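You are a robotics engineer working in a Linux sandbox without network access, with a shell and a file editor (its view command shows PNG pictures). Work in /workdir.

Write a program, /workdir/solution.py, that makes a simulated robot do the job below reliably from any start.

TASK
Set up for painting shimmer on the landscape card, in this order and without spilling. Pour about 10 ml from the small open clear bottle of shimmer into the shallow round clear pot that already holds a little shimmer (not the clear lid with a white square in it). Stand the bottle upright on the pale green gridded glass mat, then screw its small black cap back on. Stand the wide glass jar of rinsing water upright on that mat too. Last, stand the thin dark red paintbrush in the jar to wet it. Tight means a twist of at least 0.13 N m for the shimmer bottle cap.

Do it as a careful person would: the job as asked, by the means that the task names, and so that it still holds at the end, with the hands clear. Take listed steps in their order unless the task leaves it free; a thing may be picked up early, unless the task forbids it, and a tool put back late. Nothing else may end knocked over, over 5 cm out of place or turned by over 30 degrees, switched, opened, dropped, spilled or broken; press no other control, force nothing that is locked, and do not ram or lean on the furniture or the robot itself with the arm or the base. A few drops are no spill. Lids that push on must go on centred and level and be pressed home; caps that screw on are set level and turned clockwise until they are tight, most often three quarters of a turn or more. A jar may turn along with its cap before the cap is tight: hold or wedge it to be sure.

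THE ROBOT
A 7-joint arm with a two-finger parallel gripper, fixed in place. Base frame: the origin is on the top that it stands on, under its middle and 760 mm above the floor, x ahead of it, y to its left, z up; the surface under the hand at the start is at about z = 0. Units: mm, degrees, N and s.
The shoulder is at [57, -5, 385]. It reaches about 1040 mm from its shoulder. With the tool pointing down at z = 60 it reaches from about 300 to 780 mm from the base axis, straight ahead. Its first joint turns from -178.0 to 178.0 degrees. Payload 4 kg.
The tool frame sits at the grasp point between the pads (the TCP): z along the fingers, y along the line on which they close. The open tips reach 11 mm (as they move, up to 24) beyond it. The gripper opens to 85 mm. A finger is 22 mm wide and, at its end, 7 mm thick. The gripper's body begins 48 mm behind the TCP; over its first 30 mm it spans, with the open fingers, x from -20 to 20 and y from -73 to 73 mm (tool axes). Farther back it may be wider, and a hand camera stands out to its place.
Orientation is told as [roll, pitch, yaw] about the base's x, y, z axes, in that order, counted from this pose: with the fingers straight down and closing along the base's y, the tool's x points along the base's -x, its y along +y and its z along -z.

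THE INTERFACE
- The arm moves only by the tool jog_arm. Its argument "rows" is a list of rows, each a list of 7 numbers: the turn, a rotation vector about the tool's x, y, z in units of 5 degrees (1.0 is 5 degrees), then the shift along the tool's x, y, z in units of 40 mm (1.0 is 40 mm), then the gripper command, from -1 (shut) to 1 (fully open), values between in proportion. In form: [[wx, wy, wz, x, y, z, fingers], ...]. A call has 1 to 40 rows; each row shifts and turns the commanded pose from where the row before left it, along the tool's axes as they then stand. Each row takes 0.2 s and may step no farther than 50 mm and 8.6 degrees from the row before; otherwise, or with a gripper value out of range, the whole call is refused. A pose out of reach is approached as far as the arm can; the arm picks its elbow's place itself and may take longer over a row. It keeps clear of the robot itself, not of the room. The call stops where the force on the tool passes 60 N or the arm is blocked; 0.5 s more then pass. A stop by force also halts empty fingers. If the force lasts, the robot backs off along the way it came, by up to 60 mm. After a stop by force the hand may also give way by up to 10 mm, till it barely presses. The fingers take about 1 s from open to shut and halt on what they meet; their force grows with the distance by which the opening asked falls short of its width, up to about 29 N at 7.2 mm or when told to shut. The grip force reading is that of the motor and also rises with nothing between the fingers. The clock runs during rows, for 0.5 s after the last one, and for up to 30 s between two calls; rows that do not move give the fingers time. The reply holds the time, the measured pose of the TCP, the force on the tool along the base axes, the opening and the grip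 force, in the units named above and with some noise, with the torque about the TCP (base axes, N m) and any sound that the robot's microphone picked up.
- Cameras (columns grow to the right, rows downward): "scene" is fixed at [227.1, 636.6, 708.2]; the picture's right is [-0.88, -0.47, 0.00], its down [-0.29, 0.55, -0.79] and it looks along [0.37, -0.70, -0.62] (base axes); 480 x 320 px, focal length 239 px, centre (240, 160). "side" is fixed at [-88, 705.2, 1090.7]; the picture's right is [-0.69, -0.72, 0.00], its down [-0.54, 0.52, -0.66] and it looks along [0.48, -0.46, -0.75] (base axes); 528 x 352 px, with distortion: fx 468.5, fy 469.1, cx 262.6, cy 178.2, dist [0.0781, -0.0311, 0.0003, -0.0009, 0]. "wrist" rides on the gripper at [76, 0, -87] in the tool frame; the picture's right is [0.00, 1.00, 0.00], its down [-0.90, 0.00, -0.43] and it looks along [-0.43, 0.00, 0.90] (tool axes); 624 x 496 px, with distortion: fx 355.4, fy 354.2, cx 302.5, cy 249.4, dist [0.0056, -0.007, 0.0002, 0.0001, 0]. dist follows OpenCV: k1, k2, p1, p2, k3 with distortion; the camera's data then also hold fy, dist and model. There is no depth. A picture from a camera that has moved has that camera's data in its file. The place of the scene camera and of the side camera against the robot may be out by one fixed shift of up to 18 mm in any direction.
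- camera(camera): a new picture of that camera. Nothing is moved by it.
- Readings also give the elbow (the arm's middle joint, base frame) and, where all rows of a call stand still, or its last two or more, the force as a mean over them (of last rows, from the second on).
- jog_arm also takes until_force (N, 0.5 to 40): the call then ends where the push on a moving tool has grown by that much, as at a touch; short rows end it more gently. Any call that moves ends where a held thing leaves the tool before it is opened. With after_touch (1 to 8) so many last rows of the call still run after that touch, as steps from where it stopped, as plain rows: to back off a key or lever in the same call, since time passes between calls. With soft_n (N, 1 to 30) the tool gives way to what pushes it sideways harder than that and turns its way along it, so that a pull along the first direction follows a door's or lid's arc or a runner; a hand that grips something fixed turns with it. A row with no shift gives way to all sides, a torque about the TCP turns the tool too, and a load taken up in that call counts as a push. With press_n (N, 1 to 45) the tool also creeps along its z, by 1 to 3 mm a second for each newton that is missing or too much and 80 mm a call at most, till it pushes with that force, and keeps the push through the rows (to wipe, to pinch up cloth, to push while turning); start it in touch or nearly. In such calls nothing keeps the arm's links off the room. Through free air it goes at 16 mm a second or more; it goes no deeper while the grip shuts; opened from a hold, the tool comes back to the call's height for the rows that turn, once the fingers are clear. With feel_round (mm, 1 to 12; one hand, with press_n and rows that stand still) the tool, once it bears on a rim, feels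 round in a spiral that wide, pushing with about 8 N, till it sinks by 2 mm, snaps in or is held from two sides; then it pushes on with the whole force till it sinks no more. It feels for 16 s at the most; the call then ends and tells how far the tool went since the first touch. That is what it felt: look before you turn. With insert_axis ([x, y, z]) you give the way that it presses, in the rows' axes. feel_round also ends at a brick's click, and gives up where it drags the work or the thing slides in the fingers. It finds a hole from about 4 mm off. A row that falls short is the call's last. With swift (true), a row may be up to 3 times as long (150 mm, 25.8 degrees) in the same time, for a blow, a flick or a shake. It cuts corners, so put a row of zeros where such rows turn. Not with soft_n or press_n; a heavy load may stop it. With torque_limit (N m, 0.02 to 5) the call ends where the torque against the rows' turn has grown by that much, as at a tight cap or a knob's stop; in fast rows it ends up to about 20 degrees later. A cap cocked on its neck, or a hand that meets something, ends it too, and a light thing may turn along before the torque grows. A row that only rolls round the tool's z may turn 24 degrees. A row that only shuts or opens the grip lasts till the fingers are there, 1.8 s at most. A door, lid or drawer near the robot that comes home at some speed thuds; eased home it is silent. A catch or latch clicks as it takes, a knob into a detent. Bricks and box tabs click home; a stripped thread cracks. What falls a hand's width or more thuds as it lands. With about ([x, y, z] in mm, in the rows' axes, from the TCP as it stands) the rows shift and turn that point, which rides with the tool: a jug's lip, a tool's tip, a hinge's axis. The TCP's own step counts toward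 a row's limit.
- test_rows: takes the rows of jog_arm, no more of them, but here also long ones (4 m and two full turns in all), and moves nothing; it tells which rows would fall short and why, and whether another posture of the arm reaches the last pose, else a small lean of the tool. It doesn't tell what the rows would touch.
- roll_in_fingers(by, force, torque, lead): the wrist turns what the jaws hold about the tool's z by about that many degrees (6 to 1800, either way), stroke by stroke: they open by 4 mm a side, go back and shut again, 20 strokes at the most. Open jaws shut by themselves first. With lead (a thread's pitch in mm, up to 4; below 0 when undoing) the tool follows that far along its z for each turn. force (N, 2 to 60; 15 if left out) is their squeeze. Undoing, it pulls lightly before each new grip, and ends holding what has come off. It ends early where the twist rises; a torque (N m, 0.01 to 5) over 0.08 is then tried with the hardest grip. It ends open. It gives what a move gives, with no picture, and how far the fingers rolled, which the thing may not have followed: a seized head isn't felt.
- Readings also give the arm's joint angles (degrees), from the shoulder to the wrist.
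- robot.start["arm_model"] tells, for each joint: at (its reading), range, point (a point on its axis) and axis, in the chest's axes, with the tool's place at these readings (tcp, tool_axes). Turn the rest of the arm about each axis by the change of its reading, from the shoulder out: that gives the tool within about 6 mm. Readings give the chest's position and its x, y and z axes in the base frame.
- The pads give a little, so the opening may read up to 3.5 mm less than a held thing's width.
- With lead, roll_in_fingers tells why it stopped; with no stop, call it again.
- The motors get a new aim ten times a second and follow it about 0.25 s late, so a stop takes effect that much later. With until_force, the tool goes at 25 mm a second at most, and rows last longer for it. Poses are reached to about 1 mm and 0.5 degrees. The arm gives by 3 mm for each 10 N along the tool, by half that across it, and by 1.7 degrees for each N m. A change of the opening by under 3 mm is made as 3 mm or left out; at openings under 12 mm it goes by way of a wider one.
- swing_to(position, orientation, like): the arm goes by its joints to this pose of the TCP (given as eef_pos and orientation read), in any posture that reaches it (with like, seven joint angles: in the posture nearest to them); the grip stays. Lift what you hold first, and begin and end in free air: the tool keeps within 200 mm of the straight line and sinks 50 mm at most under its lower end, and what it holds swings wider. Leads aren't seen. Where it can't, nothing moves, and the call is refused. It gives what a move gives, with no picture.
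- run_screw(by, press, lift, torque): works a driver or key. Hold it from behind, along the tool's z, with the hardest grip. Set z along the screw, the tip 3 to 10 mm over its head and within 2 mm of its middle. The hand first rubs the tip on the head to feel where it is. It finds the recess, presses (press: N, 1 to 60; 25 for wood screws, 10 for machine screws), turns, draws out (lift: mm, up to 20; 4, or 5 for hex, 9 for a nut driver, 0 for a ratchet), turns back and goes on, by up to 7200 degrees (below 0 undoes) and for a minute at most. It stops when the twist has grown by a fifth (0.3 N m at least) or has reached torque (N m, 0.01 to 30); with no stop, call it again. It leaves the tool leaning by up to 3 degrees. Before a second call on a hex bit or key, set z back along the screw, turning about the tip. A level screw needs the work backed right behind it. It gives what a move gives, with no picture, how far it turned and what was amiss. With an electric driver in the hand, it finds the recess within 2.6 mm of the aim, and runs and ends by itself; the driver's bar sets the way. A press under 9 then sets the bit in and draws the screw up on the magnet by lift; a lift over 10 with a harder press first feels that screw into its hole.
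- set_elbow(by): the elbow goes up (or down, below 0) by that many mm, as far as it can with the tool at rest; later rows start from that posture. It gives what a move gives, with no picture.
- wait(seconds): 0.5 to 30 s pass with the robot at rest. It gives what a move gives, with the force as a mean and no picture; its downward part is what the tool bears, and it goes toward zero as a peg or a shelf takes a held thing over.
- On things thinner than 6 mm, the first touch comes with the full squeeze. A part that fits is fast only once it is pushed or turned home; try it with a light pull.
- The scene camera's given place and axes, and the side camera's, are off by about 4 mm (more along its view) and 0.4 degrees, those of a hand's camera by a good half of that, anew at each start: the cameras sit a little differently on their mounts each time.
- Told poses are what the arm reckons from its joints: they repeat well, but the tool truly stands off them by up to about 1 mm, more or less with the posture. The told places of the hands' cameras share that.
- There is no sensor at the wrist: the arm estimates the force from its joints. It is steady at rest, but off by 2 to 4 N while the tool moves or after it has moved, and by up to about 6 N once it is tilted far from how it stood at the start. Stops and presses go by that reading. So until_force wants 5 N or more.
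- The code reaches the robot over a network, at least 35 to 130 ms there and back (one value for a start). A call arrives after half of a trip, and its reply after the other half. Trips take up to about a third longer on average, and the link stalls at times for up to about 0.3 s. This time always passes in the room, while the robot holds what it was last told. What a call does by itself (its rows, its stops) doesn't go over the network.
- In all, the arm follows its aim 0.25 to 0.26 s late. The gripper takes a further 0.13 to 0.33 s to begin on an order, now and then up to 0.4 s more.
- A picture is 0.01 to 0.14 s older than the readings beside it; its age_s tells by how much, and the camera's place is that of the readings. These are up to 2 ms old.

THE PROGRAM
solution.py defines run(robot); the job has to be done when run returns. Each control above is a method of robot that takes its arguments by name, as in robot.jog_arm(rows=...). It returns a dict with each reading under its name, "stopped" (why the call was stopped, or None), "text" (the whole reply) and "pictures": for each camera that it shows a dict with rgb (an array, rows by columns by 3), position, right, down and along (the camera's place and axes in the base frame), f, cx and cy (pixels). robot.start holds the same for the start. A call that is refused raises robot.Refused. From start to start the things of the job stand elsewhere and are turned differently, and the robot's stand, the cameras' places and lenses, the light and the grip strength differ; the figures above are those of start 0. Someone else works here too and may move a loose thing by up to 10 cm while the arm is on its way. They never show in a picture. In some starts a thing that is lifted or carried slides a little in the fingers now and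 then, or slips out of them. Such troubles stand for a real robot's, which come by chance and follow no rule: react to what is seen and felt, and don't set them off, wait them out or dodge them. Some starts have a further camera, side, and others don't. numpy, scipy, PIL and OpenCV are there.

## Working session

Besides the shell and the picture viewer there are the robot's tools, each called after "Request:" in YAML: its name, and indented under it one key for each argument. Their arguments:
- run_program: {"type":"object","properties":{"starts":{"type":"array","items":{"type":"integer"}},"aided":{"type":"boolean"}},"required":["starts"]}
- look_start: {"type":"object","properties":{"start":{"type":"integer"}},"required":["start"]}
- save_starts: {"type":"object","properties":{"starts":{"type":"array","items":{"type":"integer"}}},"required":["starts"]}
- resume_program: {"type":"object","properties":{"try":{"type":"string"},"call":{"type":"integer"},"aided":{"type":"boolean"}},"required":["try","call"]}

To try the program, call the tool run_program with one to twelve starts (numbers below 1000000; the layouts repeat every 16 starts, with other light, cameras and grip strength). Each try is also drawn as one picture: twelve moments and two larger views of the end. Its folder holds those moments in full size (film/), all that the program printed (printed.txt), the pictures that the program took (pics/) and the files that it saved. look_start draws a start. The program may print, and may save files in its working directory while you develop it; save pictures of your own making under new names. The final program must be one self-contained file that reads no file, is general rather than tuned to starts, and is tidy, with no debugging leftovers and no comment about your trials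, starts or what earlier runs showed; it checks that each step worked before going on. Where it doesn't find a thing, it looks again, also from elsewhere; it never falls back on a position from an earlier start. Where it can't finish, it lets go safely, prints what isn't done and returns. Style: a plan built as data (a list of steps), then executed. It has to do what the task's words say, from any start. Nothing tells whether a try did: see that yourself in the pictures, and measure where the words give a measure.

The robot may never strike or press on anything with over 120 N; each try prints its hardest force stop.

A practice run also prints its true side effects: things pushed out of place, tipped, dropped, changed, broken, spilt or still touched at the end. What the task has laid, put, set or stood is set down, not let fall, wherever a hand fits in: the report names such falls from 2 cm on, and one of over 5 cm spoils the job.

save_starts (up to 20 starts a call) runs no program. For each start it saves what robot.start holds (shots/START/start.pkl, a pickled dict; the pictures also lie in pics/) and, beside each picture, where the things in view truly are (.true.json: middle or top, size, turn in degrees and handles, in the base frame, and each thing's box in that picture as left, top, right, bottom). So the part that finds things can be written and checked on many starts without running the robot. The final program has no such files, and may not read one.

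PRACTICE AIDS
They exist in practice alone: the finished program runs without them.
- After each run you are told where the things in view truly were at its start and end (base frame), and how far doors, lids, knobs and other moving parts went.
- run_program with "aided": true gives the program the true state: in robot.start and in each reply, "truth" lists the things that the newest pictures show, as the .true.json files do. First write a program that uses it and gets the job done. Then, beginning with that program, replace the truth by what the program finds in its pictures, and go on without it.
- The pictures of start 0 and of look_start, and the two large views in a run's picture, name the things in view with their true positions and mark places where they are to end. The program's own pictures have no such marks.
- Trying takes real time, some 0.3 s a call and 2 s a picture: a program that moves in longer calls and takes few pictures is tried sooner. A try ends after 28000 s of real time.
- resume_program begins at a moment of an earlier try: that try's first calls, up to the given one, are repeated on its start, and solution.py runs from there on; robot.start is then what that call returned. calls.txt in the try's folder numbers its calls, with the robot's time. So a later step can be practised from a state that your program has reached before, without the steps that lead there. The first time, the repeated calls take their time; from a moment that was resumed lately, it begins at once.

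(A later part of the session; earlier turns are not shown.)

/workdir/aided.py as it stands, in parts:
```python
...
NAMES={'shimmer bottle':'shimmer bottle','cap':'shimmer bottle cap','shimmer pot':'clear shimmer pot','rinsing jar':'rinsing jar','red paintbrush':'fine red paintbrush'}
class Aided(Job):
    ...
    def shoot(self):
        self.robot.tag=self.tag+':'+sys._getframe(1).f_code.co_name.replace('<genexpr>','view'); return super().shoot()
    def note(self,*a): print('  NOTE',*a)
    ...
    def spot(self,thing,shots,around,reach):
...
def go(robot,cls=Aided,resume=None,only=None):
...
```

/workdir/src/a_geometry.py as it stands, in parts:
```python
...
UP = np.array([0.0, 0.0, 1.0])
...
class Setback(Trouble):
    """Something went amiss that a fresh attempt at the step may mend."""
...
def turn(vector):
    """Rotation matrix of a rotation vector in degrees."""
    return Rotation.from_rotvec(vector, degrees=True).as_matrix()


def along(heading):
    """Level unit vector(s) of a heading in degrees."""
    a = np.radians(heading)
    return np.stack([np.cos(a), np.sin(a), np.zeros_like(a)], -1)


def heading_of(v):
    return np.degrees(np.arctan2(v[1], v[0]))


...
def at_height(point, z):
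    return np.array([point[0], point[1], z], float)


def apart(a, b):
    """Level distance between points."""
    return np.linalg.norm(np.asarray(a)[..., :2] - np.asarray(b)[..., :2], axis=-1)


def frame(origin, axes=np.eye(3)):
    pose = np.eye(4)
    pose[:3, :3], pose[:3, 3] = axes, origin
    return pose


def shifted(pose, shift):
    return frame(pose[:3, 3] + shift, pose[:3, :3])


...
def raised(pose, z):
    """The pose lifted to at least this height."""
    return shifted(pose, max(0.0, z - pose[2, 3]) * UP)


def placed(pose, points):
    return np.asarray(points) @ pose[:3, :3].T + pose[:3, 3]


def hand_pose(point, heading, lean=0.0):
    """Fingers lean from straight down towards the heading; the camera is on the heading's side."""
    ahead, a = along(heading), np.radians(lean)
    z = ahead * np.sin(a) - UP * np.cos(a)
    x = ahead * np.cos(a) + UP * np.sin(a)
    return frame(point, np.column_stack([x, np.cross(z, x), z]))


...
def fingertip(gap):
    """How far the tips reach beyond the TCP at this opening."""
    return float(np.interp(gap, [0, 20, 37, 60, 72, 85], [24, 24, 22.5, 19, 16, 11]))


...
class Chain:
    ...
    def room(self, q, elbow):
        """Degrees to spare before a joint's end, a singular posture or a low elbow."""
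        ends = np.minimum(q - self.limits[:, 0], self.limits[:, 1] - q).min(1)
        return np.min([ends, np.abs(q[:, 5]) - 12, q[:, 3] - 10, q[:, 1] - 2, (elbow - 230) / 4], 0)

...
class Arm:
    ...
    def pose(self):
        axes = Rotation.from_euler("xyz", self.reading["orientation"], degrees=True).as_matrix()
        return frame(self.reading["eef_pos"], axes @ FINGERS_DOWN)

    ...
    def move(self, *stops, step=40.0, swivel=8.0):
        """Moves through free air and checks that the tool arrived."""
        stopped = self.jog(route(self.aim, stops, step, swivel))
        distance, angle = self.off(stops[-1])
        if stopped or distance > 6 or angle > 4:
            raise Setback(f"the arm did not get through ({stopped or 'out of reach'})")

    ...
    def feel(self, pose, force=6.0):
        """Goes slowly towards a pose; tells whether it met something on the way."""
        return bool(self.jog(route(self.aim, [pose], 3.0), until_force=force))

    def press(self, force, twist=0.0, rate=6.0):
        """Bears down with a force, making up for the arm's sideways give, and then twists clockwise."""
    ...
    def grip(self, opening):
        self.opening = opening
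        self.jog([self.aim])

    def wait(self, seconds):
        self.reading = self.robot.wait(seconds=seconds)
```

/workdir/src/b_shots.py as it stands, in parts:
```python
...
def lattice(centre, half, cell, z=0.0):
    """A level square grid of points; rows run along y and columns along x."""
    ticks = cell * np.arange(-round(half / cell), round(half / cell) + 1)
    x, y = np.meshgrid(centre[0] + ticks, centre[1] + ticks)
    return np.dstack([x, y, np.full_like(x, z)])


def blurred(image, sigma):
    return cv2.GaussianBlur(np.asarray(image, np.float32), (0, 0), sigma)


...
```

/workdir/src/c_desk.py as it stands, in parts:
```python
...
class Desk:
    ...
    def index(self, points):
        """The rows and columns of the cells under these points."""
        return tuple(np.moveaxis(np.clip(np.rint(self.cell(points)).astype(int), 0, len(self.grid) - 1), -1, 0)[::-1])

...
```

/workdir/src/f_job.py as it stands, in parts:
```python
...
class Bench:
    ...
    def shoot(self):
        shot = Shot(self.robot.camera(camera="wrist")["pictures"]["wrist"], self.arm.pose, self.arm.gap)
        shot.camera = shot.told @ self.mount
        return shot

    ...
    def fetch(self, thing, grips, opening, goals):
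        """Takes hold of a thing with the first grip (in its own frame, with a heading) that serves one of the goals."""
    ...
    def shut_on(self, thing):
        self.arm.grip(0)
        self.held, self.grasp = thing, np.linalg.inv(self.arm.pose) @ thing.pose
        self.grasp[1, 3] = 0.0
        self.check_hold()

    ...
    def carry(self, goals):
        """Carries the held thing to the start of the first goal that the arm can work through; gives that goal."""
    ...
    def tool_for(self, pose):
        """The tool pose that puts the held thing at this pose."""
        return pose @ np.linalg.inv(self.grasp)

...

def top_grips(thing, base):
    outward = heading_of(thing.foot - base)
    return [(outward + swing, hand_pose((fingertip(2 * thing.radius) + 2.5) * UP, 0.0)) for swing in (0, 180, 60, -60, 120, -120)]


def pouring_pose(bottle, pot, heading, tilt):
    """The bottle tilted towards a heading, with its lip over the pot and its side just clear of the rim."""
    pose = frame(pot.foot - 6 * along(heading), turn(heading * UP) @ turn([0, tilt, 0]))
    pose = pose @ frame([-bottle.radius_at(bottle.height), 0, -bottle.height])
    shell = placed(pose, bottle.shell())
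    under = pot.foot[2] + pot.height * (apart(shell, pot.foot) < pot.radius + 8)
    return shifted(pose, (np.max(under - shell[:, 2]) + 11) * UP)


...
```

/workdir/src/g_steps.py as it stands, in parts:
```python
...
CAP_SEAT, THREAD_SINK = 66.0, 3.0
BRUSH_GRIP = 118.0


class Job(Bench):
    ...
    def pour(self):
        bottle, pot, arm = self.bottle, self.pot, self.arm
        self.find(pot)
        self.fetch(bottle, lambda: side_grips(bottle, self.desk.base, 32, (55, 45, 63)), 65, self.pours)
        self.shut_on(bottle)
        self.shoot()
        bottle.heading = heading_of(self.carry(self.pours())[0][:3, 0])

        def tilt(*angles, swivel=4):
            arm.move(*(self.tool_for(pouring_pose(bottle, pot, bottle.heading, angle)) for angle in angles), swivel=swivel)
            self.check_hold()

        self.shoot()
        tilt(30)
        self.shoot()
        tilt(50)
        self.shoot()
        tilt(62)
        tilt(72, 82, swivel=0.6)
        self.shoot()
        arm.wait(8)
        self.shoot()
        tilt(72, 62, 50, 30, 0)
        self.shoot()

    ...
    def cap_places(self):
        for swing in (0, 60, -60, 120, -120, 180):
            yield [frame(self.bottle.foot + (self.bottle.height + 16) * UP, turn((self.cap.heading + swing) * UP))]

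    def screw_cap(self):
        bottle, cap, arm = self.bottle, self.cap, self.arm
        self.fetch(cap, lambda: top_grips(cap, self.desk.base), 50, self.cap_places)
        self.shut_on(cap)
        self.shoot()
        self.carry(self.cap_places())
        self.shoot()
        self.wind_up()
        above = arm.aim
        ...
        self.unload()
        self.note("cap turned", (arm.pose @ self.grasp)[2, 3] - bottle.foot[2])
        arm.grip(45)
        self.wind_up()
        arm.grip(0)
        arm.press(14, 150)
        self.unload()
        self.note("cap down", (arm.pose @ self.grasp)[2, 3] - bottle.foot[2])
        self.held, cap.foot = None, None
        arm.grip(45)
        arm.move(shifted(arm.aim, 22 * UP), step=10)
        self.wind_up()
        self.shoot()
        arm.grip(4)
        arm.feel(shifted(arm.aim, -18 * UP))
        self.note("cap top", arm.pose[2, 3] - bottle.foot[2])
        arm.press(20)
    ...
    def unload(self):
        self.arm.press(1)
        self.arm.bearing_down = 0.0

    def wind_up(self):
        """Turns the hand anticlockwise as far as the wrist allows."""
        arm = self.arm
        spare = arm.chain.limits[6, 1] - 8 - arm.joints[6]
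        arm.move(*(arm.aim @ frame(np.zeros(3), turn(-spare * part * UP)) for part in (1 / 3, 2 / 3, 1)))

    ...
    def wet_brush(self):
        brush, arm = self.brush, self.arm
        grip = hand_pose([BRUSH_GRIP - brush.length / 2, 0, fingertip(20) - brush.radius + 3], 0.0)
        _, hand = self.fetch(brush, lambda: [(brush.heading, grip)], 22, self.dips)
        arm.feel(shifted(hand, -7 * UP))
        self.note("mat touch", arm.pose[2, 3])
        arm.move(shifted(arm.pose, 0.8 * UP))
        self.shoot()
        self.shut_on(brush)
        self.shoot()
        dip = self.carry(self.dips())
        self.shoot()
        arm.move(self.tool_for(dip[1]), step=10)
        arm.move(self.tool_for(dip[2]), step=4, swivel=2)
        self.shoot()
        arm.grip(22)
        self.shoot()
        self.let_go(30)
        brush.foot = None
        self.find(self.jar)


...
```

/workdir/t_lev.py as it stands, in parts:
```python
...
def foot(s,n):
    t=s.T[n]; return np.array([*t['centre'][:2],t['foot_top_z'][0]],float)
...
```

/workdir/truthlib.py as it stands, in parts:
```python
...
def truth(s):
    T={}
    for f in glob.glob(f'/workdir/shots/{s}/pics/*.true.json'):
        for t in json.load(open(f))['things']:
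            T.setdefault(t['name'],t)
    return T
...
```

View /workdir/tmp/m.png

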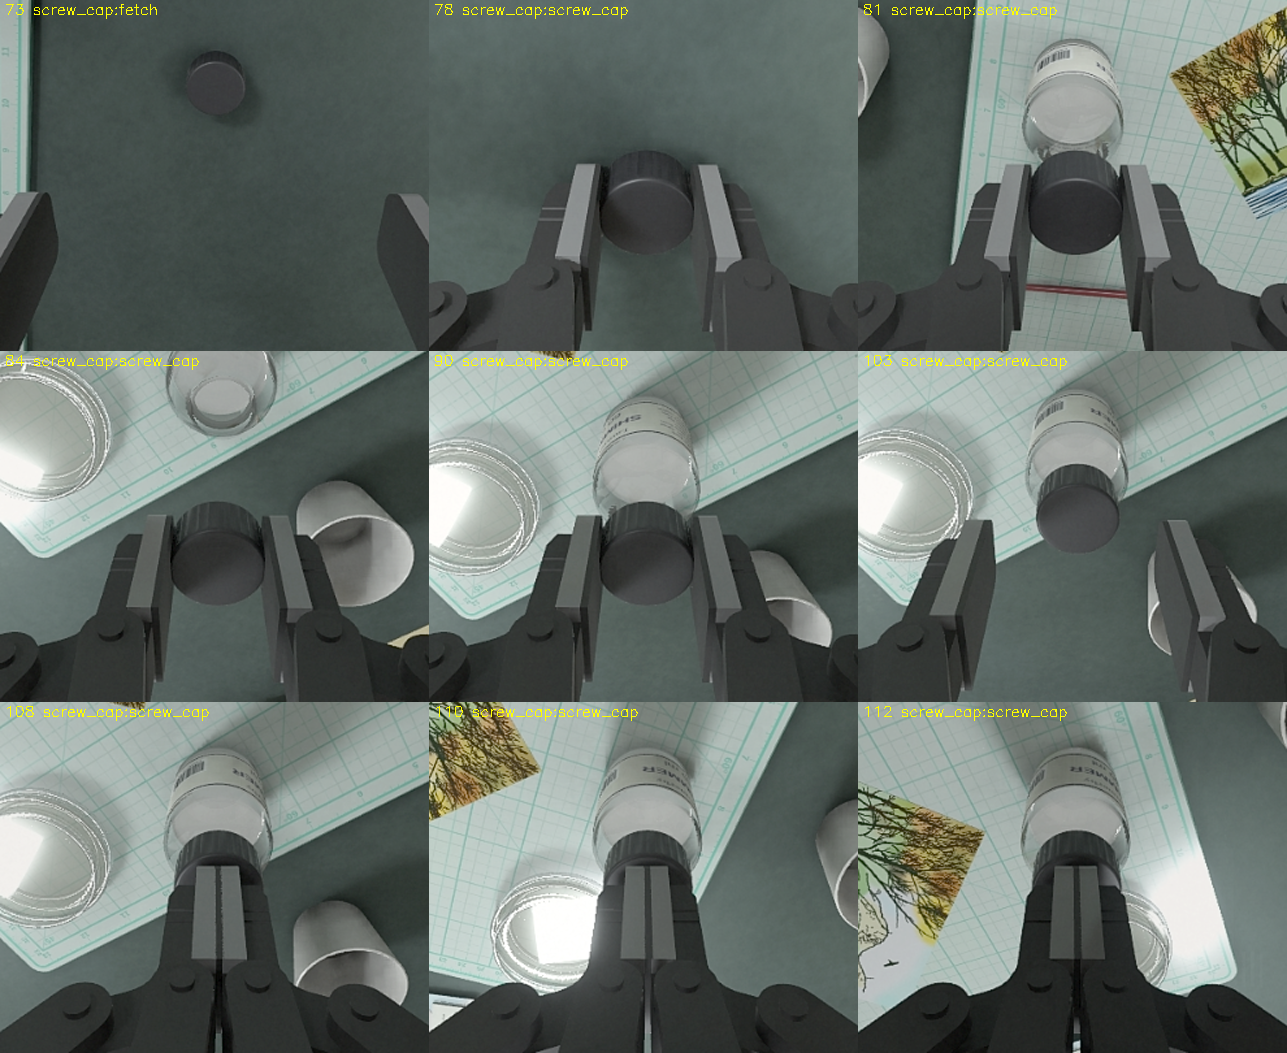

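Request:
resume_program:
  try: "018_start3"
  call: 80
  aided: true

```text
start 3: the program ran to its end; ended at 237 s after 23 calls; force stops 0; side effects: shimmer bottle/cap is still touched; picture: runs/019_start3/film.png
truly, at the start (base frame, mm): shimmer bottle middle [489.0, 568.0, 37.0], turned 20.0 degrees; clear shimmer pot middle [508.0, 458.0, 15.0], turned 103.0 degrees; glass craft mat middle [383.0, 340.0, 3.0], turned 0.0 degrees; rinsing jar middle [306.0, 740.0, 37.0], turned 71.0 degrees; fine red paintbrush middle [292.0, 410.0, 7.0], turned -85.0 degrees; sealed leaf stamp pack middle [160.0, 758.0, 390.0], turned 0.0 degrees; ochre pastel lid middle [123.0, 401.0, 12.0], turned 86.0 degrees; peach pastel lid middle [117.0, 492.0, 12.0], turned 103.0 degrees; ochre pastel pan middle [123.0, 401.0, 7.0], turned 86.0 degrees; peach pastel pan middle [117.0, 492.0, 7.0], turned 103.0 degrees; blue paintbrush middle [130.0, 573.0, 9.0], turned 0.0 degrees; white brush tray middle [130.0, 595.0, 7.0], turned 0.0 degrees; yellow paintbrush middle [130.0, 610.0, 8.0], turned 0.0 degrees; empty cellophane sleeve middle [51.0, 292.0, 1.0], its own corners [[26.0, 219.0, 0.0], [108.0, 239.0, 1.0], [76.0, 365.0, 2.0], [-6.0, 345.0, 2.0]], 100% lying open
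truly, at the end (base frame, mm): shimmer bottle middle [421.0, 474.0, 42.0], turned 21.0 degrees; clear shimmer pot middle [508.0, 458.0, 15.0], turned 103.0 degrees; glass craft mat middle [383.0, 340.0, 3.0], turned 0.0 degrees; rinsing jar middle [306.0, 740.0, 37.0], turned 71.0 degrees; fine red paintbrush middle [292.0, 410.0, 7.0], turned -85.0 degrees; shimmer bottle cap middle [420.0, 475.0, 94.0], turned 0.0 degrees; white mixing cup middle [415.0, 575.0, 20.0], turned 0.0 degrees; landscape card middle [438.0, 348.0, 7.0], turned -46.0 degrees; clear pot lid middle [633.0, 485.0, 5.0], turned -134.0 degrees; small glaze swatch middle [636.0, 484.0, 3.0], turned 28.0 degrees; with love foam sticker middle [420.0, 695.0, 1.0], turned 3.0 degrees; cloud stencil pack middle [624.0, 322.0, 4.0], turned 9.0 degrees; get well foam sticker middle [420.0, 725.0, 1.0], turned 3.0 degrees; sticker backing sheet middle [420.0, 725.0, 0.0], turned 3.0 degrees; small bead dish middle [530.0, 715.0, 12.0], turned 0.0 degrees; red rubber stamp strip middle [644.0, 327.0, 2.0], turned -9.0 degrees
start 168.3 [421.5, 470.5, 117.7] [-0.4, 0.4, -0.9] [421.0, 471.0, 42.0] 0 cap [422.0, 471.0, 99.0] 0  chest axes: [[1.0, 0.0, 0.0], [0.0, 1.0, 0.0], [0.0, 0.0, 1.0]]
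touch 171.1 [423.1, 471.1, 104.7] [0.0, -0.6, 0.5] [421.0, 471.0, 42.0] 0 cap [423.0, 471.0, 86.0] 0 stopped in row 5: the force on chest axes: [[1.0, 0.0, 0.0], [0.0, 1.0, 0.0], [0.0, 0.0, 1.0]] stopped in row 5: the force on the tool changed by as much as was asked; the commanded pose now lies on the row's line, as far along as the tool got
round 188.3 [426.8, 473.6, 105.2] [-1.7, -0.6, 7.0] [423.0, 472.0, 42.0] 2 cap [427.0, 474.0, 87.0] 0  the tool went since the first touch: [3.5, 1.7, 0.5] chest position: [0.0, 0.0, 384.7] chest axes: [[1.0, 0.0, 0.0001], [0.0, 1.0, 0.0001], [-0.0001, -0.0001, 1.0]]
touch 193.8 [422.8, 474.9, 104.4] [-0.1, -0.6, 0.7] [422.0, 472.0, 42.0] 0 cap [423.0, 475.0, 86.0] 0 stopped in row 5: the force on chest axes: [[1.0, 0.0, 0.0], [0.0, 1.0, 0.0], [0.0, 0.0, 1.0]] stopped in row 5: the force on the tool changed by as much as was asked; the commanded pose now lies on the row's line, as far along as the tool got
round 211.3 [422.0, 479.9, 105.1] [0.1, 0.2, 7.0] [421.0, 474.0, 43.0] 3 cap [422.0, 480.0, 87.0] 0  the tool went since the first touch: [-0.9, 4.8, 0.8] chest position: [0.0, 0.0, 384.7] chest axes: [[1.0, 0.0, 0.0001], [0.0, 1.0, 0.0001], [-0.0001, -0.0001, 1.0]]
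touch 216.9 [419.1, 470.5, 104.5] [-0.8, 1.4, 1.4] [421.0, 473.0, 42.0] 0 cap [419.0, 471.0, 86.0] 0 stopped in row 5: the force on chest axes: [[1.0, 0.0, 0.0], [0.0, 1.0, 0.0], [0.0, 0.0, 1.0]] stopped in row 5: the force on the tool changed by as much as was asked; the commanded pose now lies on the row's line, as far along as the tool got
round 234.2 [420.4, 475.8, 104.6] [-0.1, 0.2, 7.3] [422.0, 476.0, 43.0] 4 cap [421.0, 476.0, 87.0] 1  the tool went since the first touch: [0.9, 4.1, 0.3] chest position: [0.0, 0.0, 384.7] chest axes: [[1.0, 0.0, 0.0001], [0.0, 1.0, 0.0001], [-0.0001, -0.0001, 1.0]]
.
.
.
.
.
```

```bash
cd /workdir && python - <<'EOF'
s=open('src/a_geometry.py').read()
s=s.replace('''        ends = np.minimum(q - self.limits[:, 0], self.limits[:, 1] - q).min(1)
''','''        ends = (np.minimum(q - self.limits[:, 0], self.limits[:, 1] - q) * [1, 1, 1, 2.5, 1, 1, 1]).min(1)
''')
open('src/a_geometry.py','w').write(s)
s=open('src/f_job.py').read()
old=s[s.index('def top_grips('):s.index('def pouring_pose(')]
new='''def cap_grips(cap, base):
    """Grips from above; the last ones lean inwards, for a cap close to the robot."""
    outward, point = heading_of(cap.foot - base), (fingertip(2 * cap.radius) + 2.5) * UP
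    return ([(outward + swing, hand_pose(point, 0.0)) for swing in (0, 180, 60, -60, 120, -120)]
            + [(outward + swing, hand_pose(point + 0.12 * abs(lean) * UP, 0.0, lean))
               for swing, lean in ((180, 8), (0, -8), (180, 15), (0, -15))])


def brush_grips(brush, base):
    """Grips from above on the handle; the last ones lean inwards, for a brush close to the robot."""
    sideways = along(heading_of(brush.foot - base) + 90 - brush.heading)
    return [(brush.heading, frame([reach - brush.length / 2, 0, 0], turn(lean * sideways))
             @ hand_pose((fingertip(20) - brush.radius + 3) * UP, 0.0))
            for lean in (0, 5, 9) for reach in (118, 130, 108)]


'''
s=s.replace(old,new)
open('src/f_job.py','w').write(s)
s=open('src/g_steps.py').read()
old=s[s.index('    def screw_cap(self):'):s.index('        self.held, cap.foot = None, None')]
new='''    def seat_cap(self):
        """Lowers the cap over the neck. If it lands on the rim, lifts it and tries the likeliest place that is left."""
        bottle, arm = self.bottle, self.arm
        spots = lattice(bottle.foot, 5, 0.25, bottle.foot[2] + bottle.height + 3)
        odds = np.exp(-apart(spots, bottle.foot) ** 2 / 2) + 0.03 * np.exp(-apart(spots, bottle.foot) ** 2 / 8)
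        level = turn(heading_of((arm.aim @ self.grasp)[:3, 0]) * UP)
        for _ in range(20):
            hover = self.tool_for(frame(spots.reshape(-1, 3)[blurred(odds, 3).argmax()], level))
            arm.move(raised(arm.aim, hover[2, 3]), hover, step=5)
            arm.feel(shifted(hover, -17 * UP))
            landed = (arm.pose @ self.grasp)[:3, 3]
            self.note("cap landed", (landed - bottle.foot).round(1))
            if landed[2] < bottle.foot[2] + bottle.height - 4:
                return
            odds *= 1 - 0.95 * np.exp(-apart(spots, landed) ** 2 / 1.3)
        raise Setback("the cap did not go over the neck")

    def screw_cap(self):
        bottle, cap, arm = self.bottle, self.cap, self.arm
        self.fetch(cap, lambda: cap_grips(cap, self.desk.base), 50, self.cap_places)
        self.shut_on(cap)
        self.shoot()
        self.carry(self.cap_places())
        self.shoot()
        above = arm.aim
        arm.move(shifted(above, -28 * along(heading_of(above[:3, 0]))))
        self.spot(bottle, [self.shoot()], bottle.foot, 30)
        self.seat_cap()
        self.shoot()
        for stroke in (2, 1):
            arm.grip(45)
            cap.foot = (arm.pose @ self.grasp)[:3, 3]
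            arm.move(hand_pose(at_height(cap.foot, bottle.foot[2] + CAP_SEAT + 25.5), heading_of(arm.aim[:3, 0])))
            self.wind_up()
            self.shoot()
            self.shut_on(cap)
            for _ in range(stroke):
                arm.press(12, 150)
            self.unload()
            self.note("cap turned", (arm.pose @ self.grasp)[2, 3] - bottle.foot[2])
'''
s=s.replace(old,new)
s=s.replace('''        grip = hand_pose([BRUSH_GRIP - brush.length / 2, 0, fingertip(20) - brush.radius + 3], 0.0)
        _, hand = self.fetch(brush, lambda: [(brush.heading, grip)], 22, self.dips)''','''        _, hand = self.fetch(brush, lambda: brush_grips(brush, self.desk.base), 22, self.dips)''').replace("BRUSH_GRIP = 118.0\n","")
s=s.replace('''        tilt(72, 82, swivel=0.6)
        self.shoot()
        arm.wait(8)
''','''        last = 80 + (self.arm.chain.zero[0] * 7.3) % 6
        self.note("last tilt", last)
        tilt(68)
        tilt(last, swivel=0.6)
        self.shoot()
        arm.wait(10)
''').replace("tilt(72, 62, 50, 30, 0)","tilt(68, 62, 50, 30, 0)")
open('src/g_steps.py','w').write(s)
s=open('aided.py').read()
s=s.replace("replace('<genexpr>','view'); return super().shoot()","""replace('<genexpr>','view'); shot=super().shoot()
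        if self.held:
            t=self.robot.truth[NAMES[self.held.name]]; P=self.arm.pose@self.grasp
            c=placed(P,[0,0,getattr(self.held,'height',0)/2]); print('  HELD',self.held.name,((t['centre']-c)@self.arm.pose[:3,:3]).round(1),t['tilt'],round(np.degrees(np.arccos(min(1,P[2,2])))))
        return shot""")
open('aided.py','w').write(s)
EOF
cat > solution.py <<'EOF'
import sys
sys.path.insert(0,'/workdir')
from aided import *
def run(robot): go(robot)
EOF
python -c "import aided"
```

```text
(no output)
```

Request:
run_program:
  starts: [0,1,2,4]
  aided: true

```text
start 0: the program ran to its end; ended at 350 s after 154 calls; force stops 0; side effects: none; picture: runs/020_start0/film.png
truly, at the start (base frame, mm): shimmer bottle middle [727.0, 102.0, 37.0], turned 4.0 degrees; clear shimmer pot middle [464.0, 205.0, 15.0], turned 30.0 degrees; glass craft mat middle [370.0, 111.0, 3.0], turned -45.0 degrees; rinsing jar middle [632.0, 446.0, 37.0], turned -133.0 degrees; fine red paintbrush middle [279.0, 144.0, 7.0], turned 4.0 degrees; cloud stencil pack middle [527.0, -72.0, 4.0], turned -36.0 degrees; clear pot lid middle [649.0, 37.0, 5.0], turned -179.0 degrees; small glaze swatch middle [650.0, 34.0, 3.0], turned -16.0 degrees; red rubber stamp strip middle [545.0, -82.0, 2.0], turned -54.0 degrees; landscape card middle [415.0, 78.0, 7.0], turned -91.0 degrees; white mixing cup middle [559.0, 255.0, 20.0], turned -45.0 degrees
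truly, at the end (base frame, mm): shimmer bottle middle [396.0, 259.0, 42.0], turned -160.0 degrees; clear shimmer pot middle [464.0, 205.0, 15.0], turned 30.0 degrees; glass craft mat middle [370.0, 111.0, 3.0], turned -45.0 degrees; rinsing jar middle [535.0, 114.0, 42.0], turned -133.0 degrees; fine red paintbrush middle [279.0, 144.0, 7.0], turned 4.0 degrees; sealed leaf stamp pack middle [508.0, 565.0, 390.0], turned -45.0 degrees; white mixing cup middle [559.0, 255.0, 20.0], turned -45.0 degrees; shimmer bottle cap middle [396.0, 259.0, 75.0], turned 12.0 degrees; with love foam sticker middle [647.0, 336.0, 1.0], turned -42.0 degrees; bead jar lid middle [810.0, 216.0, 44.0], turned -45.0 degrees; get well foam sticker middle [668.0, 357.0, 1.0], turned -42.0 degrees; sticker backing sheet middle [668.0, 357.0, 0.0], turned -42.0 degrees; small bead dish middle [739.0, 273.0, 12.0], turned -45.0 degrees; good luck foam sticker middle [689.0, 379.0, 1.0], turned -42.0 degrees; bead jar middle [810.0, 216.0, 23.0], turned -45.0 degrees; brush pot middle [498.0, 513.0, 48.0], turned -45.0 degrees
-142.7] F [3.2, -2.7, 3.0] M [-0.03, 1.0, 0.29] gap 85.1 0.1 q [-25, 73, -105, 111, -61, -62, 118]
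Traceback (most recent call last):
  File "/workdir/aided.py", line 44, in go
    try: getattr(J,step.__name__)()
         ~~~~~~~~~~~~~~~~~~~~~~~~^^
  File "/workdir/src/g_steps.py", line 132, in stand_jar
    self.find(jar)
    ~~~~~~~~~^^^^^
  File "/workdir/aided.py", line 15, in find
    try: return super().find(thing)
                ~~~~~~~~~~~~^^^^^^^
  File "/workdir/src/f_job.py", line 73, in find
    shots = self.close_views(thing)
  File "/workdir/src/f_job.py", line 66, in close_views
    return self.views([(target, inward + swing, slant, distance)
           ~~~~~~~~~~^^^^^^^^^^^^^^^^^^^^^^^^^^^^^^^^^^^^^^^^^^^
  File "/workdir/src/f_job.py", line 30, in views
    return list(itertools.islice(shots, most))
  File "/workdir/src/f_job.py", line 29, in <genexpr>
    shots = (self.shoot() for sight in sights if self.pilot.visit(viewing_poses(*sight)))
                                                 ~~~~~~~~~~~~~~~~^^^^^^^^^^^^^^^^^^^^^^^
  File "/workdir/src/d_pilot.py", line 78, in visit
    self.take(min(ways, key=lambda way: way[1] is not None))
    ~~~~~~~~~^^^^^^^^^^^^^^^^^^^^^^^^^^^^^^^^^^^^^^^^^^^^^^^
  File "/workdir/src/d_pilot.py", line 71, in take
    self.arm.swing(self.hub(stops[-1]), posture)
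    ~~~~~~~~~~~~~~^^^^^^^^^^^^^^^^^^^^^^^^^^^^^^
  File "/workdir/src/a_geometry.py", line 303, in swing
    self.reading = self.robot.swing_to(position=pose[:3, 3].tolist(), orientation=angles.tolist(),
                   ~~~~~~~~~~~~~~~~~~~^^^^^^^^^^^^^^^^^^^^^^^^^^^^^^^^^^^^^^^^^^^^^^^^^^^^^^^^^^^^
  File "/workdir/dev.py", line 12, in f
    l=getattr(s._r,name)(**k); s.n+=1; s.note(l)
Refused: it found no way there; nothing moved
.
.
.
.
.
.
.
.
.
.
.
.
.
.
.
.
.
.
.
.
.
.
 survey #22 30s; pour #54 77s; stand_bottle #66 17s; screw_cap #131 118s; FAILED stand the jar on the mat #153 Refused('it found no way there; nothing moved')

start 1: the program ran to its end; ended at 352 s after 168 calls; force stops 0; side effects: none; picture: runs/020_start1/film.png
truly, at the start (base frame, mm): shimmer bottle middle [549.0, 626.0, 37.0], turned -102.0 degrees; clear shimmer pot middle [468.0, 452.0, 15.0], turned 110.0 degrees; glass craft mat middle [333.0, 390.0, 3.0], turned 0.0 degrees; rinsing jar middle [285.0, 735.0, 37.0], turned 109.0 degrees; fine red paintbrush middle [211.0, 419.0, 7.0], turned 65.0 degrees; shimmer bottle cap middle [450.0, 130.0, 7.0], turned 0.0 degrees; landscape card middle [388.0, 398.0, 7.0], turned -46.0 degrees; red rubber stamp strip middle [594.0, 377.0, 2.0], turned -9.0 degrees; cloud stencil pack middle [574.0, 372.0, 4.0], turned 9.0 degrees
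truly, at the end (base frame, mm): shimmer bottle middle [360.0, 515.0, 42.0], turned 63.0 degrees; clear shimmer pot middle [468.0, 452.0, 15.0], turned 110.0 degrees; glass craft mat middle [333.0, 390.0, 3.0], turned 0.0 degrees; rinsing jar middle [311.0, 318.0, 42.0], turned 164.0 degrees; fine red paintbrush middle [213.0, 418.0, 7.0], turned 64.0 degrees; ochre pastel lid middle [73.0, 451.0, 12.0], turned 86.0 degrees; ochre pastel pan middle [73.0, 451.0, 7.0], turned 86.0 degrees; landscape card middle [388.0, 398.0, 7.0], turned -46.0 degrees; peach pastel lid middle [67.0, 542.0, 12.0], turned 103.0 degrees; peach pastel pan middle [67.0, 542.0, 7.0], turned 103.0 degrees; shimmer bottle cap middle [360.0, 515.0, 75.0], turned -125.0 degrees; empty cellophane sleeve middle [1.0, 342.0, 1.0], its own corners [[-24.0, 269.0, 0.0], [58.0, 289.0, 1.0], [26.0, 415.0, 2.0], [-56.0, 395.0, 2.0]], 100% lying open; blue paintbrush middle [80.0, 623.0, 9.0], turned 0.0 degrees; white brush tray middle [80.0, 645.0, 7.0], turned 0.0 degrees; white mixing cup middle [365.0, 625.0, 20.0], turned 0.0 degrees; yellow paintbrush middle [80.0, 660.0, 8.0], turned 0.0 degrees
sh:fetch
#160 jog_arm  1 t 344.7 [198.4, 392.5, 117.0] [-0.1, -0.1, 65.0] F [0.1, -0.9, 0.5] M [0.21, 0.04, 0.13] gap 21.6 0.0 q [28, 75, -80, 111, 80, 76, 108] mean force: [0.07, -0.84, 0.51]
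#161 jog_arm  2 t 345.7 [198.7, 393.1, 56.7] [-0.1, -0.1, 65.0] F [0.0, -0.8, -0.1] M [0.08, -0.04, 0.03] gap 21.6 0.1 q [30, 81, -74, 111, 87, 72, 106]
#162 jog_arm {'until_force': 10} 5 t 347.2 [199.2, 393.0, 32.1] [-0.1, -0.1, 65.0] F [0.1, -1.4, 0.3] M [0.14, 0.08, 0.08] gap 21.6 0.0 q [30, 83, -72, 111, 90, 70, 105]
#163 jog_arm {'until_force': 6.0} 3 t 348.5 [199.2, 393.0, 29.3] [-0.1, -0.1, 65.0] F [0.5, -1.8, 1.0] M [0.32, 0.08, 0.12] gap 21.6 0.0 q [30, 83, -71, 111, 90, 70, 105] stopped in row 3: the force on the tool changed by as much as was asked; the commanded pose now lies on the row's line, as far along as the tool got
  NOTE mat touch 29.3
#164 jog_arm  1 t 349.2 [198.9, 393.0, 30.4] [-0.1, -0.1, 65.0] F [0.2, -1.6, -0.5] M [0.33, 0.01, 0.01] gap 21.6 0.0 q [30, 83, -71, 111, 90, 70, 105]
#165 camera wrist wet_brush:wet_brush
#166 jog_arm  1 t 350.6 [198.9, 393.0, 30.4] [-0.1, -0.1, 65.0] F [0.3, -1.7, -0.3] M [0.3, 0.01, 0.01] gap 4.5 20.9 q [30, 83, -71, 111, 90, 70, 105] mean force: [0.26, -1.56, -0.34]
#167 camera wrist wet_brush:wet_brush
  HELD red paintbrush [-0.4 -0.8  0.5] 11 0
#168 jog_arm  4 t 351.8 [199.0, 393.0, 37.6] [-0.1, -0.2, 65.1] F [0.8, -1.1, -1.1] M [0.12, 0.12, -0.03] gap 0.0 20.7 q [30, 82, -72, 111, 89, 70, 105] stopped in row 2: the held thing left the tool; the commanded pose is now the measured one
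Traceback (most recent call last):
  File "/workdir/aided.py", line 44, in go
    try: getattr(J,step.__name__)()
         ~~~~~~~~~~~~~~~~~~~~~~~~^^
  File "/workdir/src/g_steps.py", line 149, in wet_brush
    dip = self.carry(self.dips())
  File "/workdir/src/f_job.py", line 153, in carry
    self.arm.move(stops[0], step=6)
    ~~~~~~~~~~~~~^^^^^^^^^^^^^^^^^^
  File "/workdir/src/a_geometry.py", line 277, in move
    raise Setback(f"the arm did not get through ({stopped or 'out of reach'})")
dev.Setback: the arm did not get through (stopped in row 2: the held thing left the tool; the commanded pose is now the measured one)
.
.
.
.
.
.
.
.
.
.
.
.
.
.
.
.
.
.
.
.
.
.
 survey #22 33s; pour #54 78s; stand_bottle #64 13s; screw_cap #130 114s; stand_jar #153 43s; FAILED stand the brush in the jar #168 Setback('the arm did not get through (stopped in row 2: the held thing left the tool; the commanded pose is now the measured one)')

start 2: the program ran to its end; ended at 360 s after 159 calls; force stops 0; side effects: none; picture: runs/020_start2/film.png
truly, at the start (base frame, mm): shimmer bottle middle [594.0, 583.0, 37.0], turned 79.0 degrees; clear shimmer pot middle [299.0, 437.0, 15.0], turned 49.0 degrees; glass craft mat middle [383.0, 290.0, 3.0], turned 0.0 degrees; rinsing jar middle [307.0, 658.0, 37.0], turned 72.0 degrees; fine red paintbrush middle [318.0, 165.0, 7.0], turned 170.0 degrees; shimmer bottle cap middle [500.0, 30.0, 7.0], turned 0.0 degrees; red rubber stamp strip middle [644.0, 277.0, 2.0], turned -9.0 degrees; cloud stencil pack middle [624.0, 272.0, 4.0], turned 9.0 degrees; landscape card middle [438.0, 298.0, 7.0], turned -46.0 degrees
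truly, at the end (base frame, mm): shimmer bottle middle [286.0, 384.0, 42.0], turned 104.0 degrees; clear shimmer pot middle [299.0, 437.0, 15.0], turned 49.0 degrees; glass craft mat middle [383.0, 290.0, 3.0], turned 0.0 degrees; rinsing jar middle [493.0, 407.0, 42.0], turned 72.0 degrees; fine red paintbrush middle [318.0, 165.0, 7.0], turned 170.0 degrees; shimmer bottle cap middle [286.0, 384.0, 78.0], turned -149.0 degrees; landscape card middle [438.0, 298.0, 7.0], turned -46.0 degrees; ochre pastel lid middle [123.0, 351.0, 12.0], turned 86.0 degrees; ochre pastel pan middle [123.0, 351.0, 7.0], turned 86.0 degrees; white mixing cup middle [415.0, 525.0, 20.0], turned 0.0 degrees; peach pastel lid middle [117.0, 442.0, 12.0], turned 103.0 degrees; cloud stencil pack middle [624.0, 272.0, 4.0], turned 9.0 degrees; peach pastel pan middle [117.0, 442.0, 7.0], turned 103.0 degrees; red rubber stamp strip middle [644.0, 277.0, 2.0], turned -9.0 degrees; empty cellophane sleeve middle [51.0, 242.0, 1.0], its own corners [[26.0, 169.0, 0.0], [108.0, 189.0, 1.0], [76.0, 315.0, 2.0], [-6.0, 295.0, 2.0]], 100% lying open; clear pot lid middle [633.0, 435.0, 5.0], turned -134.0 degrees
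 -1.9] M [0.02, -0.17, -0.09] gap 84.9 0.1 q [-3, 39, -67, 111, 48, 60, 84]
#152 jog_arm  5 t 344.9 [324.4, 163.0, 165.3] [-0.1, -5.2, -9.0] F [0.1, -1.2, 1.1] M [0.15, 0.07, -0.04] gap 84.9 0.1 q [-6, 40, -59, 133, 66, 42, 69]
#153 camera wrist wet_brush/paintbrush:view
#154 jog_arm  5 t 346.6 [375.6, 243.1, 252.2] [-0.1, -5.1, -9.0] F [0.0, -1.8, 0.1] M [0.29, 0.08, 0.0] gap 84.9 0.1 q [-3, 39, -67, 111, 48, 60, 85]
#155 swing_to  0 t 355.7 [348.0, 277.0, 250.8] [0.0, -5.6, 91.0] F [-1.3, 0.2, -0.8] M [0.01, -0.17, 0.08] gap 84.9 0.1 q [86, 34, 66, 114, 136, -57, 93]
#156 jog_arm  5 t 357.2 [317.5, 170.5, 165.7] [0.0, -5.2, 90.6] F [-1.0, 0.2, 1.9] M [-0.18, -0.19, -0.06] gap 84.9 0.1 q [69, 34, 56, 134, 121, -39, 124]
#157 camera wrist wet_brush/paintbrush:view
#158 jog_arm  5 t 360.0 [348.2, 276.8, 252.1] [-0.1, -5.1, 90.7] F [-2.0, -0.4, -1.1] M [0.02, -0.4, -0.02] gap 84.9 0.0 q [86, 33, 66, 114, 138, -57, 92]
Traceback (most recent call last):
  File "/workdir/aided.py", line 44, in go
    try: getattr(J,step.__name__)()
         ~~~~~~~~~~~~~~~~~~~~~~~~^^
  File "/workdir/src/g_steps.py", line 142, in wet_brush
    _, hand = self.fetch(brush, lambda: brush_grips(brush, self.desk.base), 22, self.dips)
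              ~~~~~~~~~~^^^^^^^^^^^^^^^^^^^^^^^^^^^^^^^^^^^^^^^^^^^^^^^^^^^^^^^^^^^^^^^^^^
  File "/workdir/src/f_job.py", line 105, in fetch
    self.pilot.take(way)
    ~~~~~~~~~~~~~~~^^^^^
  File "/workdir/src/d_pilot.py", line 71, in take
    self.arm.swing(self.hub(stops[-1]), posture)
    ~~~~~~~~~~~~~~^^^^^^^^^^^^^^^^^^^^^^^^^^^^^^
  File "/workdir/src/a_geometry.py", line 303, in swing
    self.reading = self.robot.swing_to(position=pose[:3, 3].tolist(), orientation=angles.tolist(),
                   ~~~~~~~~~~~~~~~~~~~^^^^^^^^^^^^^^^^^^^^^^^^^^^^^^^^^^^^^^^^^^^^^^^^^^^^^^^^^^^^
  File "/workdir/dev.py", line 12, in f
    l=getattr(s._r,name)(**k); s.n+=1; s.note(l)
Refused: it found no way there; nothing moved
.
.
.
.
.
.
.
.
.
.
.
.
.
.
.
.
.
.
.
.
.
.
 survey #22 28s; pour #54 80s; stand_bottle #66 19s; screw_cap #126 128s; stand_jar #149 35s; FAILED stand the brush in the jar #158 Refused('it found no way there; nothing moved')

start 4: the program ran to its end; ended at 53 s after 27 calls; force stops 0; side effects: none; picture: runs/020_start4/film.png
truly, at the start (base frame, mm): shimmer bottle middle [578.0, 170.0, 37.0], turned 7.0 degrees; clear shimmer pot middle [379.0, 509.0, 15.0], turned -153.0 degrees; glass craft mat middle [290.0, 467.0, 3.0], turned -90.0 degrees; rinsing jar middle [574.0, 527.0, 37.0], turned -142.0 degrees; fine red paintbrush middle [317.0, 598.0, 7.0], turned 176.0 degrees; purple heat tool plug middle [738.0, 65.0, 110.0], turned -90.0 degrees; clamp lamp plug middle [738.0, -50.0, 110.0], turned -90.0 degrees; bead jar lid middle [675.0, 230.0, 44.0], turned -90.0 degrees; purple heat tool cord middle [491.0, -127.0, 6.0]; bead jar middle [675.0, 230.0, 23.0], turned -90.0 degrees; small glaze swatch middle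 [434.0, 214.0, 3.0], turned -62.0 degrees; clear pot lid middle [435.0, 217.0, 5.0], turned 136.0 degrees; clamp lamp cord middle [687.0, -131.0, 14.0]; purple heat tool middle [352.0, -150.0, 28.0], turned 180.0 degrees
truly, at the end (base frame, mm): shimmer bottle middle [578.0, 170.0, 37.0], turned 7.0 degrees; clear shimmer pot middle [379.0, 509.0, 15.0], turned -153.0 degrees; glass craft mat middle [290.0, 467.0, 3.0], turned -90.0 degrees; rinsing jar middle [574.0, 527.0, 37.0], turned -142.0 degrees; fine red paintbrush middle [317.0, 598.0, 7.0], turned 176.0 degrees; white mixing cup middle [525.0, 435.0, 20.0], turned -90.0 degrees; clear pot lid middle [435.0, 217.0, 5.0], turned 136.0 degrees; small glaze swatch middle [434.0, 214.0, 3.0], turned -62.0 degrees; landscape card middle [298.0, 412.0, 7.0], turned -136.0 degrees; small bead dish middle [665.0, 320.0, 12.0], turned -90.0 degrees; cloud stencil pack middle [272.0, 226.0, 4.0], turned -81.0 degrees; with love foam sticker middle [645.0, 430.0, 1.0], turned -87.0 degrees; bead jar lid middle [675.0, 230.0, 44.0], turned -90.0 degrees; bead jar middle [675.0, 230.0, 23.0], turned -90.0 degrees; red rubber stamp strip middle [277.0, 206.0, 2.0], turned -99.0 degrees; get well foam sticker middle [675.0, 430.0, 1.0], turned -87.0 degrees
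4] gap 85.2 0.1 q [-6, 72, -80, 94, 67, 66, 56] the forearm leant on something, up to 53 N hardest press of base, trunk or arm so far: 49 N stops so far: 1 stopped in row 7: the arm was blocked (forearm on something outside); the commanded pose is now the measured one
Traceback (most recent call last):
  File "/workdir/aided.py", line 44, in go
    try: getattr(J,step.__name__)()
         ~~~~~~~~~~~~~~~~~~~~~~~~^^
  File "/workdir/src/g_steps.py", line 20, in pour
    self.fetch(bottle, lambda: side_grips(bottle, self.desk.base, 32, (55, 45, 63)), 65, self.pours)
    ~~~~~~~~~~^^^^^^^^^^^^^^^^^^^^^^^^^^^^^^^^^^^^^^^^^^^^^^^^^^^^^^^^^^^^^^^^^^^^^^^^^^^^^^^^^^^^^^
  File "/workdir/src/f_job.py", line 102, in fetch
    shots = self.find(thing)
  File "/workdir/aided.py", line 15, in find
    try: return super().find(thing)
                ~~~~~~~~~~~~^^^^^^^
  File "/workdir/src/f_job.py", line 73, in find
    shots = self.close_views(thing)
  File "/workdir/src/f_job.py", line 66, in close_views
    return self.views([(target, inward + swing, slant, distance)
           ~~~~~~~~~~^^^^^^^^^^^^^^^^^^^^^^^^^^^^^^^^^^^^^^^^^^^
  File "/workdir/src/f_job.py", line 30, in views
    return list(itertools.islice(shots, most))
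  File "/workdir/src/f_job.py", line 29, in <genexpr>
    shots = (self.shoot() for sight in sights if self.pilot.visit(viewing_poses(*sight)))
                                                 ~~~~~~~~~~~~~~~~^^^^^^^^^^^^^^^^^^^^^^^
  File "/workdir/src/d_pilot.py", line 78, in visit
    self.take(min(ways, key=lambda way: way[1] is not None))
    ~~~~~~~~~^^^^^^^^^^^^^^^^^^^^^^^^^^^^^^^^^^^^^^^^^^^^^^^
  File "/workdir/src/d_pilot.py", line 72, in take
    self.arm.move(*stops)
    ~~~~~~~~~~~~~^^^^^^^^
  File "/workdir/src/a_geometry.py", line 277, in move
    raise Setback(f"the arm did not get through ({stopped or 'out of reach'})")
dev.Setback: the arm did not get through (stopped in row 7: the arm was blocked (forearm on something outside); the commanded pose is now the measured one)
.
.
.
.
.
.
.
.
.
.
.
.
.
.
.
.
.
.
.
.
.
.
 survey #22 33s; FAILED pour the shimmer into the pot #27 Setback('the arm did not get through (stopped in row 7: the arm was blocked (forearm on something outside); the commanded pose is now the measured one)')
```

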